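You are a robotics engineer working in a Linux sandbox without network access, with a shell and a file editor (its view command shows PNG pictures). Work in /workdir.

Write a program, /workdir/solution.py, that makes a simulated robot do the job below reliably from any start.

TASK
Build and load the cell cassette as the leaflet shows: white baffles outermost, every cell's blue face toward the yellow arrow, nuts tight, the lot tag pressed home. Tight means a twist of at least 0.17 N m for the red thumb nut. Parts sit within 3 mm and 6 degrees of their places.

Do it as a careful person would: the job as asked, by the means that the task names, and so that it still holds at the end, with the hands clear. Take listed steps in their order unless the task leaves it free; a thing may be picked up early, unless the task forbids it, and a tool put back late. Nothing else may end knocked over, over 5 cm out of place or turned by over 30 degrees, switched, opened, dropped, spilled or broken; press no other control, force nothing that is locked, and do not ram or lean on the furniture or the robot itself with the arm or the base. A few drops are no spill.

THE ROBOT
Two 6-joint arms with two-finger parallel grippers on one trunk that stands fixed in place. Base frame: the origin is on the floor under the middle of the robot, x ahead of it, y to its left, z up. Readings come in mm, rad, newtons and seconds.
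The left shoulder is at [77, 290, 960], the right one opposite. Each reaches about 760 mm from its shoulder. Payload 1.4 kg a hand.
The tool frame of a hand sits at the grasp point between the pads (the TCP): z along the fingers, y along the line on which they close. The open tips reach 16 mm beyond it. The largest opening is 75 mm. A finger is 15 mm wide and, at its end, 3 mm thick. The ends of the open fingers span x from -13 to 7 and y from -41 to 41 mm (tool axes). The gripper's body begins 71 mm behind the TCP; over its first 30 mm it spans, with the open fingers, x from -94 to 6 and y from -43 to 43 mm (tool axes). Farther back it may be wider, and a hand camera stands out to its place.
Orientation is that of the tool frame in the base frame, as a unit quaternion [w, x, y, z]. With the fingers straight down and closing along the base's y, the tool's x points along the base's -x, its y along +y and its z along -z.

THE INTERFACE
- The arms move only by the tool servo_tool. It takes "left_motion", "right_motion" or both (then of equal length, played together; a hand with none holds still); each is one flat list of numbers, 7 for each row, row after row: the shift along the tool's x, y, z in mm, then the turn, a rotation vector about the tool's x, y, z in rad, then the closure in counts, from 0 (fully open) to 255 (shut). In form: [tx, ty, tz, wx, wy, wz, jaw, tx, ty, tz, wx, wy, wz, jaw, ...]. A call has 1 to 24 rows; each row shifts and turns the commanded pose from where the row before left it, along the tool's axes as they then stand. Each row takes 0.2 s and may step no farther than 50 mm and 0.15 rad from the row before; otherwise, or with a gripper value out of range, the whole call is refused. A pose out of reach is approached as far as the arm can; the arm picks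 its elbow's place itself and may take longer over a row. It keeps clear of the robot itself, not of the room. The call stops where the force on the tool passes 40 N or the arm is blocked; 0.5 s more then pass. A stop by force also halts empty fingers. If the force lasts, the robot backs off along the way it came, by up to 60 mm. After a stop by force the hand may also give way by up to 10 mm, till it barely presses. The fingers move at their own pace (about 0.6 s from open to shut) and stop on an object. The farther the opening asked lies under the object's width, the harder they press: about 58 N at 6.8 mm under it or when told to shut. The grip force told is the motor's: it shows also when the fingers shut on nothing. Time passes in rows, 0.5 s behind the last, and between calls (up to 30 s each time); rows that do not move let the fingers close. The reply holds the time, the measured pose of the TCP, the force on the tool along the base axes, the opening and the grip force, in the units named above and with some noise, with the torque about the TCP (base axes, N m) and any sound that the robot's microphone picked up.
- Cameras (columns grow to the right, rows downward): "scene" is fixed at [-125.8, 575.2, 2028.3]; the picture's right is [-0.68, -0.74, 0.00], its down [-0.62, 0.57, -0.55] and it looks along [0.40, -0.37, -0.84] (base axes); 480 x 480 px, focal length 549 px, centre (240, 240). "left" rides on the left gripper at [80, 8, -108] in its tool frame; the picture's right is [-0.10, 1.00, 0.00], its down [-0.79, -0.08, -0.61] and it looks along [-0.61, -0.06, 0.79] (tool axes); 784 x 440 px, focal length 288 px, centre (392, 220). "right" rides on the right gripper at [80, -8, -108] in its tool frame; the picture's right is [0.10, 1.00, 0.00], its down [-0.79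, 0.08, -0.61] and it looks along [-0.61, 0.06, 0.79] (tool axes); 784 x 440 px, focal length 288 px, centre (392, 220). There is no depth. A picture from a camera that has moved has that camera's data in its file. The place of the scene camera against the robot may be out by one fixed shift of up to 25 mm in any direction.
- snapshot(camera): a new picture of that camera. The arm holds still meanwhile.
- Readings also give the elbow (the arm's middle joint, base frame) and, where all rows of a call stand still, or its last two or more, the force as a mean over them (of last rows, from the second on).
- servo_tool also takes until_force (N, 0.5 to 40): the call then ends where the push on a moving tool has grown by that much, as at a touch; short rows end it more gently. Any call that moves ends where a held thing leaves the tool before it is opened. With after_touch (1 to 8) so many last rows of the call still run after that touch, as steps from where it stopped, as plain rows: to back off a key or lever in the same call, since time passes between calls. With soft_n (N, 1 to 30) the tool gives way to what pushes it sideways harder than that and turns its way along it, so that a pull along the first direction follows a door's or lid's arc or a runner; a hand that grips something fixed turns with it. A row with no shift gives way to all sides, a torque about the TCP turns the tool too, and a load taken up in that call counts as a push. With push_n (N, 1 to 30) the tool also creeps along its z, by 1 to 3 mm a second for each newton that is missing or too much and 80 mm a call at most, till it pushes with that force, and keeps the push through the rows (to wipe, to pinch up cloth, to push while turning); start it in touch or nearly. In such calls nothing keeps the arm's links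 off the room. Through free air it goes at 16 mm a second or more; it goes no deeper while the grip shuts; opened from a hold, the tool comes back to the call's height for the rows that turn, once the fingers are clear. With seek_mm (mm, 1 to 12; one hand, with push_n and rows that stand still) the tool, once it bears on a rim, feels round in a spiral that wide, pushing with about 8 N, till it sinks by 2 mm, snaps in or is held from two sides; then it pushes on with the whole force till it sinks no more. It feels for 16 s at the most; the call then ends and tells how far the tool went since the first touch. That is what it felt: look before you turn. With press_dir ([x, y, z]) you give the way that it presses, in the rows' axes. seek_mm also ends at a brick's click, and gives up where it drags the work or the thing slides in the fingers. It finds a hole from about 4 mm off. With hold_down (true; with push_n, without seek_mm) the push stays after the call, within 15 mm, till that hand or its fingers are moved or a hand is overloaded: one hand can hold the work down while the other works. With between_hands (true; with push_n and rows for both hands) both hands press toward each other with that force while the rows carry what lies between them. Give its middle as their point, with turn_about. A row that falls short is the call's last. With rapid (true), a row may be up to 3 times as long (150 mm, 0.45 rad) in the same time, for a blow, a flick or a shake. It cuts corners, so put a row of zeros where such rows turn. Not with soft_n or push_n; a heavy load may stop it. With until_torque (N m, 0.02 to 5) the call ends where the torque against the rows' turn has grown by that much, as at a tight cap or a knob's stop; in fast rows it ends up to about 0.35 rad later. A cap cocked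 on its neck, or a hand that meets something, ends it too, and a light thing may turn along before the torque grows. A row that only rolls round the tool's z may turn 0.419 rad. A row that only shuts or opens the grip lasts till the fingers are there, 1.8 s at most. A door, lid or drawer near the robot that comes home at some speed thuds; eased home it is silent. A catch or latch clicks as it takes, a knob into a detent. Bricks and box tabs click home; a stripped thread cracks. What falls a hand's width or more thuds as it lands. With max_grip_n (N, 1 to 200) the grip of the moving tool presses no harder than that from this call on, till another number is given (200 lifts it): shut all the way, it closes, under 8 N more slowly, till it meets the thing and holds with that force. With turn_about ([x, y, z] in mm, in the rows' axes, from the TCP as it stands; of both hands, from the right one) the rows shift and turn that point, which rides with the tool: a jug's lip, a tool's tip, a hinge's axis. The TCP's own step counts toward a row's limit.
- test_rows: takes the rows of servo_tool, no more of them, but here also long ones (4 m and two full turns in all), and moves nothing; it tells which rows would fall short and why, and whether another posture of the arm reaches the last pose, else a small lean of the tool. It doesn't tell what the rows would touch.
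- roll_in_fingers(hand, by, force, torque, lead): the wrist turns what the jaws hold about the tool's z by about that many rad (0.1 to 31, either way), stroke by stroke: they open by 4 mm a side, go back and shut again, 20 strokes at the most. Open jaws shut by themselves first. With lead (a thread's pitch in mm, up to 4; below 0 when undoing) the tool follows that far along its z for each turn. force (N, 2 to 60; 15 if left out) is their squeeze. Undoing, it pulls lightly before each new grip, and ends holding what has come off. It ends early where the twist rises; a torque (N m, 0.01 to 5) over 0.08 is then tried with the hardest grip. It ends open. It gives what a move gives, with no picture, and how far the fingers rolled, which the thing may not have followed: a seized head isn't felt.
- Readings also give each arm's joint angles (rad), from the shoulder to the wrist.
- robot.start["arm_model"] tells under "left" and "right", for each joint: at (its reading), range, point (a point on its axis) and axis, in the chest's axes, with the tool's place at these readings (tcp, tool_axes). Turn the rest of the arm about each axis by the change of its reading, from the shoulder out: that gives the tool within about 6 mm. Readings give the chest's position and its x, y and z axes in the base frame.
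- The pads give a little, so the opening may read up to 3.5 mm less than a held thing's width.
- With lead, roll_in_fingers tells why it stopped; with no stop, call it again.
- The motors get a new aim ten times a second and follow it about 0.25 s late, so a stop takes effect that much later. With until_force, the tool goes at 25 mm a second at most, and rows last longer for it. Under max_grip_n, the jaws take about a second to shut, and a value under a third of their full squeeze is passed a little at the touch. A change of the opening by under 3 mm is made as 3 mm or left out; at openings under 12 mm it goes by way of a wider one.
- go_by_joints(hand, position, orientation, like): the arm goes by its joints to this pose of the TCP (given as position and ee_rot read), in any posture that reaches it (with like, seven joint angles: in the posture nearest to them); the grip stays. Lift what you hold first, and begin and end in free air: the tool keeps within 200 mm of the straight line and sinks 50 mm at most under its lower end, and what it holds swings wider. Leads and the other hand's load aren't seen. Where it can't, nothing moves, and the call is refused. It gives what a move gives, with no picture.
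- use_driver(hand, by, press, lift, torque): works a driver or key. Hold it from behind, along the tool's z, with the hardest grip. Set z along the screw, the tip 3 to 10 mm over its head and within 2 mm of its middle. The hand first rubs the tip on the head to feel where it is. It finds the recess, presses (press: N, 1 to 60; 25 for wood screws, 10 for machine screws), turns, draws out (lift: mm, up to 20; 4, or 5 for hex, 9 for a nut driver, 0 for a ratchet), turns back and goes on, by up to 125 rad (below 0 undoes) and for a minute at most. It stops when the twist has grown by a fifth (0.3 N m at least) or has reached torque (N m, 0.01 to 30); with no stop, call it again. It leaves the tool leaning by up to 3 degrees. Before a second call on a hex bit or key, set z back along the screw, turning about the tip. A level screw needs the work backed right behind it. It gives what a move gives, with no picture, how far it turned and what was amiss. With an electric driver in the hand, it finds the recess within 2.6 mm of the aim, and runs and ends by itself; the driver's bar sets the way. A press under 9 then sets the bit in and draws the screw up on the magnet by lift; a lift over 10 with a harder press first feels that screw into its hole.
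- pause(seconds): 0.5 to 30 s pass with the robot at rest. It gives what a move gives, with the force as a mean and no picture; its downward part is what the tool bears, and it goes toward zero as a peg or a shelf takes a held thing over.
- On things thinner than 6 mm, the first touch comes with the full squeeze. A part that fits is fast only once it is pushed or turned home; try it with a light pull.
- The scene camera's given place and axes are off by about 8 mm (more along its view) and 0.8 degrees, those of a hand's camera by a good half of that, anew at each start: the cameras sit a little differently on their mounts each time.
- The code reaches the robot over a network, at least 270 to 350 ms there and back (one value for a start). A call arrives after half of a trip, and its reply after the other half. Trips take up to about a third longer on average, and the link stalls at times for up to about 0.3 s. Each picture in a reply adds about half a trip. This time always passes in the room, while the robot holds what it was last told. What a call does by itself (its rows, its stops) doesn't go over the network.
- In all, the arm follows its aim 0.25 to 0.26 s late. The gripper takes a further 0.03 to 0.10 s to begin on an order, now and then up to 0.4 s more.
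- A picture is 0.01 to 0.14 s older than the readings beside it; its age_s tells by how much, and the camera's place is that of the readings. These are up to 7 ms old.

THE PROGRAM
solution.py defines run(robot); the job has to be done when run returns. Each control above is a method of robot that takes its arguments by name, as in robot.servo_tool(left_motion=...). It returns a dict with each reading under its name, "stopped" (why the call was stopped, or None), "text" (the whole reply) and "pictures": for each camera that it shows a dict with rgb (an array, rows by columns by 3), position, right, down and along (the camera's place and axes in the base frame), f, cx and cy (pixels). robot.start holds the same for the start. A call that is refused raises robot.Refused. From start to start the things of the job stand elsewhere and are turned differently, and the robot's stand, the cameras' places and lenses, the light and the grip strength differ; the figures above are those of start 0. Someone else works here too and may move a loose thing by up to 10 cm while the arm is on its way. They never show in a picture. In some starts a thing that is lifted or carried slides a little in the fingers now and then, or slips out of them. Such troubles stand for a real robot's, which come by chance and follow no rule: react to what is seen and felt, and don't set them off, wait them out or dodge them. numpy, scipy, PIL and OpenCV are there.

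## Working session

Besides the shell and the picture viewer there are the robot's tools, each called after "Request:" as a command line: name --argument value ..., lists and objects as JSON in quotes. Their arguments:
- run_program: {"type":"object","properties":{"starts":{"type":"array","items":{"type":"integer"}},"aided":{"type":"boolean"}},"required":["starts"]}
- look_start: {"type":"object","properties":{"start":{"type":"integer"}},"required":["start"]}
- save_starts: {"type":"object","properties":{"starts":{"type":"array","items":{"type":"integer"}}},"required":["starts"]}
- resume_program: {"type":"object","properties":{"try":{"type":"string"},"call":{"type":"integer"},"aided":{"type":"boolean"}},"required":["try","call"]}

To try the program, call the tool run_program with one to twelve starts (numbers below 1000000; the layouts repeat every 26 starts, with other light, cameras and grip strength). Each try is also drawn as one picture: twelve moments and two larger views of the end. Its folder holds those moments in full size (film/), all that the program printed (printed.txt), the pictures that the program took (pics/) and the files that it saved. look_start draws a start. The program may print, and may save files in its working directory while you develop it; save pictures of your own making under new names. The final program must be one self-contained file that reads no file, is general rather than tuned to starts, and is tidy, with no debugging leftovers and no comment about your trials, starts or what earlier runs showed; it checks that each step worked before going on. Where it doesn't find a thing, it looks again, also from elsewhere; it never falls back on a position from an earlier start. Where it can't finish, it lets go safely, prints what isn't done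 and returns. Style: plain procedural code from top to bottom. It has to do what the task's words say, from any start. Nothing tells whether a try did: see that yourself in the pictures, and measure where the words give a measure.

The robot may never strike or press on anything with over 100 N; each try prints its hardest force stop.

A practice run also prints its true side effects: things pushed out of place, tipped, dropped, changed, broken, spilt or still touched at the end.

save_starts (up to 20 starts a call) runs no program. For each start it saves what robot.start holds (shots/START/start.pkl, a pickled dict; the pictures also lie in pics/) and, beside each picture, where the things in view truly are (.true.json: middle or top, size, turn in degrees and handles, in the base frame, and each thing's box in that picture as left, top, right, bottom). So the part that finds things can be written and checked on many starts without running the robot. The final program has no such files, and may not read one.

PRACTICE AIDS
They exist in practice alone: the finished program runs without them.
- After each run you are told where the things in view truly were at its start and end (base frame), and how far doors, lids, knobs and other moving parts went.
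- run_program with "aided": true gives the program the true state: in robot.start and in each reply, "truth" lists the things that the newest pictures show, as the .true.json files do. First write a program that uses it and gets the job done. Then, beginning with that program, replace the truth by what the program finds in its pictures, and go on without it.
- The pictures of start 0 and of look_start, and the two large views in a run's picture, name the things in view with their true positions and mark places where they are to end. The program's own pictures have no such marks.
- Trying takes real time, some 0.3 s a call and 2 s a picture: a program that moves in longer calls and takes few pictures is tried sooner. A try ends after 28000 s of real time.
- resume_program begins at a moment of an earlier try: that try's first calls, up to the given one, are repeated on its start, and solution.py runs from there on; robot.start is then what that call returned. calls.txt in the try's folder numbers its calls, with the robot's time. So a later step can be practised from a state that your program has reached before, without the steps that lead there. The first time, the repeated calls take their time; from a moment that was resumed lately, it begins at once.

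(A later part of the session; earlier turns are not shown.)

```bash
cd /workdir && ls && cat exp/base.py
```

```text
crop.py
exp
fitgeo.py
g1.pkl
g2.pkl
geo.py
kin.py
kin0.py
mdl.py
mont.py
pics
runs
shots
solution.py
start0
t1.py
t2.py
t3.py
t4.py
t5.py
v
import numpy as np, pickle, time
from scipy.spatial.transform import Rotation as Rot
np.set_printoptions(precision=3,suppress=True,linewidth=170)
def q2R(q): return Rot.from_quat([q[1],q[2],q[3],q[0]]).as_matrix()
def Rz(a): return Rot.from_euler('z',a,degrees=True).as_matrix()
def Ry(a): return Rot.from_euler('y',a,degrees=True).as_matrix()
def Rx(a): return Rot.from_euler('x',a,degrees=True).as_matrix()
DOWN=np.diag([-1.,1,-1])
def Rt(az,t): return Rz(az)@Ry(t)@DOWN
L1=264.;L2=np.hypot(245,60);A2=np.arctan2(60,245)
def ik(h,p,R):
    s=1 if h=='left' else -1
    W=np.asarray(p,float)-44*R[:,0]-166.3*R[:,2]-[60,300*s,960]
    az=np.arctan2(W[1],W[0]); e=np.array([np.cos(az),np.sin(az),0]); n=np.array([-e[1],e[0],0])
    z=R[:,2]; side=np.arcsin(z@n); pitch=np.arctan2(-(z@e),-z[2])
    d=-np.sin(pitch)*e-np.cos(pitch)*np.array([0,0,1.])
    P=W-74*d; r=P@e-20; hh=P[2]; D=np.hypot(r,hh)
    b=np.arccos(np.clip((D*D-L1*L1-L2*L2)/(2*L1*L2),-1,1))
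    q2=np.arctan2(r,hh)-np.arctan2(L2*np.sin(b),L1+L2*np.cos(b))
    q4=b+A2; q5=pitch+np.pi-q2-q4
    x0=np.cross(n,d); y0=np.cross(z,x0)
    roll=np.arctan2(R[:,0]@y0,R[:,0]@x0)
    return np.array([-s*az,q2,q4,q5,np.pi/2+side*s,-s*roll]),D
def fk(h,q):
    s=1 if h=='left' else -1
    d=np.degrees
    R=Rz(d(-s*q[0])); p=np.array([60,300*s,960.])+R@[20,0,0]
    R=R@Ry(d(q[1])); p=p+R@[0,0,264]
    R=R@Ry(d(q[2])-90); p=p+R@[245,0,60]
    R=R@Ry(d(q[3])-90); p=p+R@[0,0,-74]
    R=R@Rx(s*(d(q[4])-90))@Rz(s*d(q[5]))@DOWN
    return p+R@[44,0,166.3],R
def joints(r,h): return np.array(r[h+'_joint angles'])[[0,1,3,4,5,6]]
class X:
    def __init__(s,robot):
        s.robot=robot; s.r=robot.start; s.log=[]; s.shots=[]
        s.cmd={h:(np.array(robot.start[h+'_position']),q2R(robot.start[h+'_ee_rot'])) for h in('left','right')}
        s.jaw={'left':0,'right':0}
    def move(s,h,p,R,jaw=None,step=30,hold=0,quiet=False,**kw):
        if jaw is not None: s.jaw[h]=jaw
        jaw=s.jaw[h]
        p0,R0=s.cmd[h]; p=np.array(p,float)
        rv=Rot.from_matrix(R0.T@R).as_rotvec()
        n=max(1,int(np.ceil(max(np.linalg.norm(p-p0)/step,np.linalg.norm(rv)/0.12))))
        rows=[];Rc=R0
        for i in range(n):
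            rows.append(list(Rc.T@(p-p0)/n)+list(rv/n)+[jaw]); Rc=Rc@Rot.from_rotvec(rv/n).as_matrix()
        rows+=[[0]*6+[jaw]]*hold
        for k in range(0,len(rows),24):
            r=s.robot.servo_tool(**{h+'_motion':[float(x) for row in rows[k:k+24] for x in row]},**kw)
            if r['stopped']: break
        s.cmd[h]=(p,R); s.r=r
        e=np.array(r[h+'_position'])-p; er=np.degrees(Rot.from_matrix(q2R(r[h+'_ee_rot'])@R.T).as_rotvec())
        if not quiet: print(h[0],p.round(0),'err',e.round(1),er.round(1),r['stopped'],r['time_s'],'F',r[h+'_ft_force'],'w',r[h+'_grip_width'],r[h+'_gripper_force'])
        s.log.append((h,p,R,{k:v for k,v in r.items() if k not in('pictures',)}))
        if r['stopped']: s.cmd[h]=(np.array(r[h+'_position']),q2R(r[h+'_ee_rot']))
        return r
    def snap(s,h):
        r=s.robot.snapshot(camera=h); pic=dict(r['pictures'][h]); 
        pic['cam']=h; pic['read']={k:v for k,v in s.r.items() if k not in('pictures','arm_model')}; pic['truth']=r.get('truth')
        s.shots.append(pic); return pic
    def save(s):
        pickle.dump((s.log,s.shots),open('log.pkl','wb'))
```

```bash
cd /workdir && cat geo.py mdl.py fitgeo.py
```

```text
import numpy as np, cv2, pickle
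from scipy.spatial.transform import Rotation as Rot
np.set_printoptions(precision=2,suppress=True,linewidth=170)
def T(R=np.eye(3),p=(0,0,0)):
    M=np.eye(4);M[:3,:3]=R;M[:3,3]=p;return M
def inv(M): return T(M[:3,:3].T,-M[:3,:3].T@M[:3,3])
def ap(M,P): return P@M[:3,:3].T+M[:3,3]
def flat(x,y,yaw,z=740): return T(Rot.from_euler('z',yaw,degrees=True).as_matrix(),(x,y,z))
def expm(v): return T(Rot.from_rotvec(v[3:]).as_matrix(),v[:3])
def camT(p):
    R=np.array([p['right'],p['down'],p['along']]).T; U,_,V=np.linalg.svd(R); return T(U@V,p['position'])
def prism(prof,axis,lo,hi,smooth=False,solid=True):
    prof=np.array(prof,float); n=len(prof); o=[i for i in range(3) if i!=axis]
    V=np.zeros((2,n,3)); V[:,:,o]=prof; V[0,:,axis]=lo; V[1,:,axis]=hi
    segs=[(V[k,i],V[k,(i+1)%n]) for k in(0,1) for i in range(n)]
    if not smooth: segs+=[(V[0,i],V[1,i]) for i in range(n)]
    c=V.mean((0,1)); pl=[]
    for i in range(n):
        nn=np.cross(V[0,(i+1)%n]-V[0,i],np.eye(3)[axis]); nn/=np.linalg.norm(nn)
        if nn@(V[0,i]-c)<0: nn=-nn
        pl.append([*nn,nn@V[0,i]])
    e=np.eye(3)[axis]; pl+=[[*e,max(lo,hi)],[*-e,-min(lo,hi)]]
    return dict(segs=np.array(segs),planes=np.array(pl) if solid else None)
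def box(x0,x1,y0,y1,z0,z1): return prism([(x0,y0),(x1,y0),(x1,y1),(x0,y1)],2,z0,z1)
def line(pts,closed=True):
    P=np.array(pts,float); s=np.stack([P,np.roll(P,-1,0)],1); return dict(segs=s if closed else s[:-1],planes=None)
def ring(x,y,z,r,n=16): return line([(x+r*np.cos(a),y+r*np.sin(a),z) for a in np.arange(n)*2*np.pi/n])
def tooth(a,b,z0,z1,c,h): return [(a,z0),(b,z0),(b,z1-h),(b-c,z1),(a+c,z1),(a,z1-h)]
def inside(parts,P):
    r=np.zeros(len(P),bool)
    for s in parts:
        if s['planes'] is not None: r|=(P@s['planes'][:,:3].T<=s['planes'][:,3]+1e-6).all(1)
    return r
def samples(parts,step=4):
    segs=np.concatenate([s['segs'] for s in parts]); paint=np.concatenate([[s['planes'] is None]*len(s['segs']) for s in parts])
    L=np.linalg.norm(segs[:,1]-segs[:,0],axis=1); n=np.maximum(1,np.round(L/step)).astype(int)
    idx=np.repeat(np.arange(len(segs)),n); t=np.concatenate([(np.arange(k)+.5)/k for k in n])
    P=segs[idx,0]+t[:,None]*(segs[idx,1]-segs[idx,0]); D=(segs[idx,1]-segs[idx,0])/L[idx,None]
    a=np.cross(D,[.36,.48,.8]); a/=np.linalg.norm(a,axis=1)[:,None]; b=np.cross(D,a)
    ang=np.arange(24)*np.pi/12+.01
    cnt=sum(inside(parts,P+.2*(np.cos(x)*a+np.sin(x)*b)).astype(int) for x in ang)
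    keep=paint[idx]|((cnt!=12)&(cnt<24))
    return idx[keep],t[keep]
def pts(parts,idx,t):
    segs=np.concatenate([s['segs'] for s in parts]); D=segs[idx,1]-segs[idx,0]
    return segs[idx,0]+t[:,None]*D, D/np.linalg.norm(D,axis=1)[:,None]
def hidden(parts,P,eye):
    d=eye-P; L=np.linalg.norm(d,axis=1); d=d/L[:,None]; r=np.zeros(len(P),bool)
    for s in parts:
        pl=s['planes']
        if pl is None: continue
        den=d@pl[:,:3].T; num=pl[:,3]-0.05-P@pl[:,:3].T
        with np.errstate(divide='ignore',invalid='ignore'): tt=num/den
        t0=np.where(den<0,tt,0).max(1); t1=np.where(den>=0,tt,1e9).min(1)
        r|=np.maximum(t0,0)<np.minimum(t1,L)
    return r
def proj(pic,C): return C[:,:2]/C[:,2:]*pic['f']+[pic['cx']-.5,pic['cy']-.5]
def prep(pic):
    if 'im' not in pic: pic['im']=cv2.GaussianBlur(np.sqrt(pic['rgb'].astype(np.float32)+8)*16,(0,0),0.6)
    return pic['im']
def normals(pic,C,D):
    t=D[:,:2]*C[:,2:]-C[:,:2]*D[:,2:]; t/=np.linalg.norm(t,axis=1)[:,None]+1e-9; return t,np.stack([-t[:,1],t[:,0]],1)
def profile(pic,uv,t,n,k):
    im=prep(pic); s=np.arange(-k-1,k+1.01,.5,dtype=np.float32); acc=0
    for o in(-1.5,0,1.5):
        g=(uv+o*t)[:,None,:]+s[None,:,None]*n[:,None,:]
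        acc=acc+cv2.remap(im,g[...,0].astype(np.float32),g[...,1].astype(np.float32),cv2.INTER_LINEAR,borderMode=cv2.BORDER_REPLICATE)
    return s[1:-1],np.linalg.norm(acc[:,2:]-acc[:,:-2],axis=2)/3
def match(pic,uv,t,n,k,sig,thr=2.5):
    s,g=profile(pic,uv,t,n,k)
    pk=(g[:,1:-1]>g[:,:-2])&(g[:,1:-1]>=g[:,2:])&(g[:,1:-1]>thr)
    sc=np.where(pk,np.sqrt(g[:,1:-1])*np.exp(-.5*(s[1:-1]/sig)**2),0); j=sc.argmax(1)+1; i=np.arange(len(uv))
    a,b,c=g[i,j-1],g[i,j],g[i,j+1]
    off=s[j]+.25*(a-c)/np.minimum(a-2*b+c,-1e-6)
    return off,np.where(sc.max(1)>0,b,0)
def overlay(pic,items,scale=2):
    im=cv2.resize(pic['rgb'],None,fx=scale,fy=scale,interpolation=cv2.INTER_CUBIC)
    im=(255*(im/255.)**.75).astype(np.uint8)
    for uv,col in items:
        for u,v in uv:
            if abs(u)<3000 and abs(v)<3000: cv2.circle(im,(int(((u+.5)*scale-.5)*16),int(((v+.5)*scale-.5)*16)),14,col,-1,cv2.LINE_AA,4)
    return im[::-1,::-1].copy()
def gripmask(shots):
    A=np.array([s['rgb'] for s in shots],np.float32).mean(3)
    m=(np.percentile(A,85,axis=0)<105).astype(np.uint8); m=cv2.morphologyEx(m,cv2.MORPH_OPEN,np.ones((3,3)))
    n,l,st,_=cv2.connectedComponentsWithStats(m); m=(l==l[435,392]).astype(np.uint8)
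    return cv2.dilate(cv2.morphologyEx(m,cv2.MORPH_CLOSE,np.ones((15,15))),np.ones((9,9)))>0
from geo import *
P0=dict(b_x0=-158,b_x1=128,b_w=84,b_h=8,s_x=-128,s_h=12,stud=116,stud_r=3,t_y0=32,t_y1=44,t_h=18,t_c=3,t_ch=3,slot=5.5,pitch=22,t_end=99,
 g_in=6.5,g_out=10.5,g_y0=50,g_y1=74,g_h=13,g_c=1.5,g_ch=1.5,a_x0=-156,a_x1=-130,a_y0=-5,a_y1=45,h_x=-143,h_y=-52,h_r=5,stud_h=101,thr_z=87,
 e_t=6,e_w=84,e_h=66,n_0=63,n_1=75,n_z=46,n_c=2,n_ch=2,e_r=3.6,
 c_l=124,c_y0=-9,c_y1=1,c_y2=9,c_h=14,ct_h=14,ct_z0=0,ct_c=3,ct_ch=3,c_slot=5.5,c_end=99)
def base(p):
    s=[box(p['b_x0'],p['b_x1'],-p['b_w'],p['b_w'],0,p['b_h']),box(p['b_x0'],p['s_x'],-p['b_w'],p['b_w'],p['b_h'],p['s_h'])]
    for sy in(-1,1):
        for k in range(-5,5):
            a=max(k*p['pitch']+p['slot']/2,-p['t_end']); b=min((k+1)*p['pitch']-p['slot']/2,p['t_end'])
            s.append(prism(tooth(a,b,p['b_h'],p['t_h'],p['t_c'],p['t_ch']),1,sy*p['t_y0'],sy*p['t_y1']))
        for sx in(-1,1):
            for d in(-1,1):
                a,b=sorted([sx*p['stud']+d*p['g_in'],sx*p['stud']+d*p['g_out']])
                s.append(prism(tooth(a,b,p['b_h'],p['g_h'],p['g_c'],p['g_ch']),1,sy*p['g_y0'],sy*p['g_y1']))
    z=p['s_h']+.1
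    s.append(line([(p['a_x0'],p['a_y0'],z),(p['a_x1'],p['a_y0'],z),(p['a_x1'],p['a_y1'],z),(p['a_x0'],p['a_y1'],z)]))
    s.append(ring(p['h_x'],p['h_y'],z,p['h_r']))
    return s
def endplate(p):
    w,h,a,b,z,c,ch=p['e_w'],p['e_h'],p['n_0'],p['n_1'],p['n_z'],p['n_c'],p['n_ch']; t=p['e_t']
    s=[box(-t,t,-w,w,0,z),prism(tooth(-a,a,z,h,c,ch),0,-t,t),ring(0,0,h+.05,p['e_r'],12)]
    for k in(-1,1): s.append(prism([(k*b,z),(k*w,z),(k*w,h),(k*(b+c),h),(k*b,h-ch)],0,-t,t))
    return s
def comb(p):
    s=[box(-p['c_l'],p['c_l'],p['c_y0'],p['c_y1'],0,p['c_h'])]
    for k in range(-5,5):
        a=max(k*p['pitch']+p['c_slot']/2,-p['c_end']); b=min((k+1)*p['pitch']-p['c_slot']/2,p['c_end'])
        s.append(prism(tooth(a,b,p['ct_z0'],p['ct_h'],p['ct_c'],p['ct_ch']),1,p['c_y1'],p['c_y2']))
    return s
from mdl import *
import itertools
def orient_maps(pic,blur):
    im=prep(pic); gx=cv2.Sobel(im,cv2.CV_32F,1,0)/8; gy=cv2.Sobel(im,cv2.CV_32F,0,1)/8
    out=[]
    for k in range(8):
        a=k*np.pi/8; g=np.linalg.norm(gx*np.cos(a)+gy*np.sin(a),axis=2)-np.linalg.norm(-gx*np.sin(a)+gy*np.cos(a),axis=2)
        g=np.clip((g-1.5)/6,0,1); g[pic['mask']]=0
        out.append(cv2.GaussianBlur(cv2.dilate(g,np.ones((3,3))),(0,0),blur))
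    return np.array(out)
def visible(pic,C,objs,built):
    out=[]
    for i,(f,M) in enumerate(objs):
        parts,idx,t=built[f]; P,D=pts(parts,idx,t); W=ap(M,P); Q=ap(inv(C),W)
        ok=Q[:,2]>20; uv=proj(pic,np.where(ok[:,None],Q,1))
        ok&=(uv[:,0]>4)&(uv[:,0]<779)&(uv[:,1]>4)&(uv[:,1]<435)
        k=np.where(ok)[0]; k=k[~pic['mask'][uv[k,1].astype(int),uv[k,0].astype(int)]]
        for g,N in objs: k=k[~hidden(built[g][0],ap(inv(N),W[k]),ap(inv(N),C[:3,3]))]
        out.append(k)
    return out
def coarse(pic,objs,built,C,rng=7,stp=1.):
    vis=visible(pic,C,objs,built); W=[];Dd=[]
    for (f,M),k in zip(objs,vis):
        P,D=pts(*built[f]); W.append(ap(M,P[k]));Dd.append(D[k]@M[:3,:3].T)
    W=np.concatenate(W)[::2];Dd=np.concatenate(Dd)[::2]
    Q=ap(inv(C),W); t,n=normals(pic,Q,Dd@C[:3,:3]); b=np.round(np.arctan2(n[:,1],n[:,0])/(np.pi/8)).astype(int)%8
    G=orient_maps(pic,2.5); best=(-1,None); piv=np.array([0,0,60.])
    for r in itertools.product(np.arange(-rng,rng+.1,stp),np.arange(-rng,rng+.1,stp),np.arange(-rng,rng+.1,stp*1.5)):
        R=Rot.from_rotvec(np.radians(r)).as_matrix(); uv=proj(pic,(Q-piv)@R+piv).round().astype(int)
        sc=G[b,uv[:,1].clip(0,439),uv[:,0].clip(0,783)].mean()
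        if sc>best[0]: best=(sc,C@T(R,piv-R@piv),r)
    return best
def bundle(shots,Cs,objs,p,free,sched,fixobj=(0,),step=3,planar=True):
    fs=set(f for f,M in objs); objs=list(objs); p=dict(p)
    for k,sig in sched:
        built={}
        for f in fs: parts=f(p); built[f]=(parts,*samples(parts,step))
        dP={f:[] for f in fs}
        for f in fs:
            P,_=pts(*built[f])
            for n in free: dP[f].append((pts(f({**p,n:p[n]+.01}),*built[f][1:])[0]-P)/.01)
        N=6*len(shots)+6*len(objs)+len(free); H=np.zeros((N,N)); g=np.zeros(N); allr=[]
        for si,(pic,C) in enumerate(zip(shots,Cs)):
            for oi,((f,M),kk) in enumerate(zip(objs,visible(pic,C,objs,built))):
                if len(kk)<5: continue
                P,D=pts(*built[f]); P=P[kk]; A=inv(C)@M; Q=ap(A,P); uv=proj(pic,Q); t,n=normals(pic,Q,D[kk]@A[:3,:3].T)
                off,st=match(pic,uv,t,n,k,sig)
                w=np.minimum(st/12,1)/(1+(off/(sig*.5))**2)**2
                a=np.c_[n,-(n*Q[:,:2]).sum(1)/Q[:,2]]*pic['f']/Q[:,2:]; ao=a@A[:3,:3]
                J=np.zeros((len(P),N)); J[:,6*si:6*si+6]=-np.c_[a,np.cross(Q,a)]
                o=6*len(shots)+6*oi; J[:,o:o+6]=np.c_[ao,np.cross(P,ao)]
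                for j in range(len(free)): J[:,N-len(free)+j]=(ao*dP[f][j][kk]).sum(1)
                H+=J.T@(J*w[:,None]); g+=J.T@(w*off); allr.append(off[st>6])
        lam=np.r_[np.tile([.01]*3+[100]*3,len(shots)),np.concatenate([[1e9]*3+[1e13]*3 if i in fixobj else ([.1,.1,1e9,1e13,1e13,100] if planar else [.1]*3+[100]*3) for i in range(len(objs))]),[1.]*len(free)]
        x=np.linalg.solve(H+np.diag(lam),g)
        Cs=[C@expm(x[6*i:6*i+6]) for i,C in enumerate(Cs)]
        objs=[(f,M@expm(x[6*len(shots)+6*i:][:6])) for i,(f,M) in enumerate(objs)]
        for j,n in enumerate(free): p[n]+=x[N-len(free)+j]
    r=np.concatenate(allr); print('med',np.median(abs(r)).round(3),'inl',(abs(r)<1).mean().round(3))
    return Cs,objs,p
def show(shots,Cs,objs,p,out,scale=2,cols=1,step=3):
    built={}
    for f,M in objs: parts=f(p); built[f]=(parts,*samples(parts,step))
    ims=[]
    for pic,C in zip(shots,Cs):
        ims.append(overlay(pic,[(proj(pic,ap(inv(C)@M,pts(*built[f])[0][k])),(255,0,0)) for (f,M),k in zip(objs,visible(pic,C,objs,built))],scale))
    while len(ims)%cols: ims.append(ims[0]*0)
    cv2.imwrite(out,np.vstack([np.hstack(ims[i:i+cols]) for i in range(0,len(ims),cols)])[...,::-1])
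```

View /workdir/start0/pics/000_scene.png

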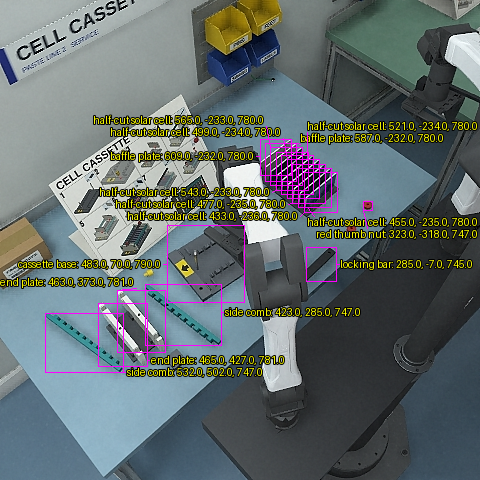

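```bash
cd /workdir && ls runs runs/007_start0 runs/007_start0/pics runs/008_start0/pics v | head -150; cat mont.py crop.py; cat t4.py
```

```text
runs:
003_start1
004_start0
005_start0
006_start0
007_start0
008_start0

runs/007_start0:
calls.txt
film
film.png
log.pkl
pics
printed.txt
solution.py

runs/007_start0/pics:
000_left.json
000_left.png
000_right.json
000_right.png
000_scene.json
000_scene.png
002_left.json
002_left.png
004_left.json
004_left.png
007_left.json
007_left.png
012_left.json
012_left.png
017_left.json
017_left.png
022_left.json
022_left.png
026_left.json
026_left.png
029_left.json
029_left.png
032_left.json
032_left.png
037_left.json
037_left.png
042_left.json
042_left.png
047_left.json
047_left.png
052_left.json
052_left.png
057_left.json
057_left.png
062_left.json
062_left.png
064_left.json
064_left.png
067_left.json
067_left.png
069_left.json
069_left.png
072_left.json
072_left.png
074_scene.json
074_scene.png
081_scene.json
081_scene.png
092_scene.json
092_scene.png
097_right.json
097_right.png
099_right.json
099_right.png
101_right.json
101_right.png
104_right.json
104_right.png
107_right.json
107_right.png
111_right.json
111_right.png
116_right.json
116_right.png
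121_right.json
121_right.png
132_scene.json
132_scene.png

runs/008_start0/pics:
000_left.json
000_left.png
000_right.json
000_right.png
000_scene.json
000_scene.png
005_left.json
005_left.png
007_left.json
007_left.png
010_left.json
010_left.png
013_left.json
013_left.png
015_left.json
015_left.png
018_left.json
018_left.png
020_left.json
020_left.png
027_right.json
027_right.png
029_right.json
029_right.png
032_right.json
032_right.png
034_right.json
034_right.png
037_right.json
037_right.png
039_right.json
039_right.png
042_right.json
042_right.png
047_left.json
047_left.png
050_left.json
050_left.png
052_left.json
052_left.png
055_left.json
055_left.png
057_left.json
057_left.png
059_left.json
059_left.png

v:
m.png
m2.png
s0.png
scenes0.png
scenes1.png
scenes2.png
import sys
from PIL import Image, ImageDraw
def mont(files,out,cols=2,scale=1.0,rot=0):
    ims=[]
    for f in files:
        im=Image.open(f).convert('RGB')
        if rot: im=im.rotate(rot)
        if scale!=1: im=im.resize((int(im.width*scale),int(im.height*scale)),Image.LANCZOS)
        ImageDraw.Draw(im).text((3,3),f.split('/')[-1],fill=(255,255,0)); ims.append(im)
    w=max(i.width for i in ims);h=max(i.height for i in ims)
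    W=Image.new('RGB',(w*cols,h*((len(ims)+cols-1)//cols)))
    for j,im in enumerate(ims): W.paste(im,((j%cols)*w,(j//cols)*h))
    W.save(out)
if __name__=='__main__':
    mont(sys.argv[5:],sys.argv[1],int(sys.argv[2]),float(sys.argv[3]),int(sys.argv[4]))
import sys
from PIL import Image, ImageDraw, ImageOps
import numpy as np
def crops(specs,out,size=520,cols=3,gamma=1.0):
    W=Image.new('RGB',(size*cols,size*((len(specs)+cols-1)//cols)))
    for j,(f,cx,cy,r) in enumerate(specs):
        im=Image.open(f).convert('RGB').rotate(180).crop((cx-r,cy-r,cx+r,cy+r)).resize((size,size),Image.BICUBIC)
        im=ImageOps.autocontrast(im,cutoff=0.5,preserve_tone=True)
        W.paste(im,((j%cols)*size,(j//cols)*size))
    W.save(out)
from fitgeo import *
from scipy.optimize import least_squares
exec(open('exp/base.py').read())
L,Cs,Ms,p=pickle.load(open('g2.pkl','rb'))
h='left'
Tr=[T(q2R(s['read'][h+'_ee_rot']),s['read'][h+'_position']) for s in L]
mounts=[inv(t)@camT(s) for t,s in zip(Tr,L)]
Mn=mounts[0]; print(Mn); print(np.array([np.r_[m[:3,3],np.degrees(Rot.from_matrix(Mn[:3,:3].T@m[:3,:3]).as_rotvec())] for m in mounts]).std(0))
Mn=T(Rot.from_matrix([m[:3,:3] for m in mounts]).mean().as_matrix(),np.mean([m[:3,3] for m in mounts],0)); print(Mn.round(4).tolist())
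Q=[]
for s in L:
    t=camT(s)@inv(Mn); Q.append(ik(h,t[:3,3],t[:3,:3])[0])
Q=np.array(Q)
for s,C,q in zip(L,Cs,Q):
    t=C@inv(Mn); t0=camT(s)@inv(Mn); qt=ik(h,t[:3,3],t[:3,:3])[0]
    print(q,'dq',np.degrees(qt-q).round(1),'dp',(t-t0)[:3,3].round(1),'dr',np.degrees(Rot.from_matrix(t[:3,:3]@t0[:3,:3].T).as_rotvec()).round(1),'lag',np.degrees(q-joints(s['read'],h)).round(2))
def res(x,mode):
    out=[]
    for C,q in zip(Cs,Q):
        dq=x[:6].copy()
        if mode>=1:
            a2=np.sin(q[1]);a3=np.sin(q[1]+q[2]-.24)
            dq[1]+=x[12]*a2+x[13]*a3; dq[2]+=x[14]*a3
        pp,R=fk(h,q+dq); E=inv(C)@T(R,pp)@Mn@expm(x[6:12])
        if mode>=2: E=inv(C)@expm(x[15:21])@T(R,pp)@Mn@expm(x[6:12])
        out.append(np.r_[E[:3,3],Rot.from_matrix(E[:3,:3]).as_rotvec()*200])
    return np.r_[np.ravel(out),x[6:9]/20,x[9:12]*20,x[12:15]*5,x[15:18]/20,x[18:]*5]
for mode in(0,1,2):
    r=least_squares(res,np.zeros(21),args=(mode,)); x=r.x
    print(mode,np.degrees(x[:6]),x[6:9],np.degrees(x[9:15]),x[15:18],np.degrees(x[18:])); print(r.fun[:6*len(Cs)].reshape(-1,6).std(0))
print(r.fun[:6*len(Cs)].reshape(-1,6))
```

```bash
cd /workdir && P=runs/007_start0/pics; python3 mont.py v/m.png 2 1.0 180 $P/097_right.png $P/099_right.png $P/101_right.png $P/104_right.png $P/107_right.png $P/111_right.png $P/116_right.png $P/121_right.png; python3 mont.py v/m2.png 2 1.0 180 $P/002_left.png $P/007_left.png $P/017_left.png $P/026_left.png $P/032_left.png $P/047_left.png $P/057_left.png $P/067_left.png
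```

```text
(no output)
```

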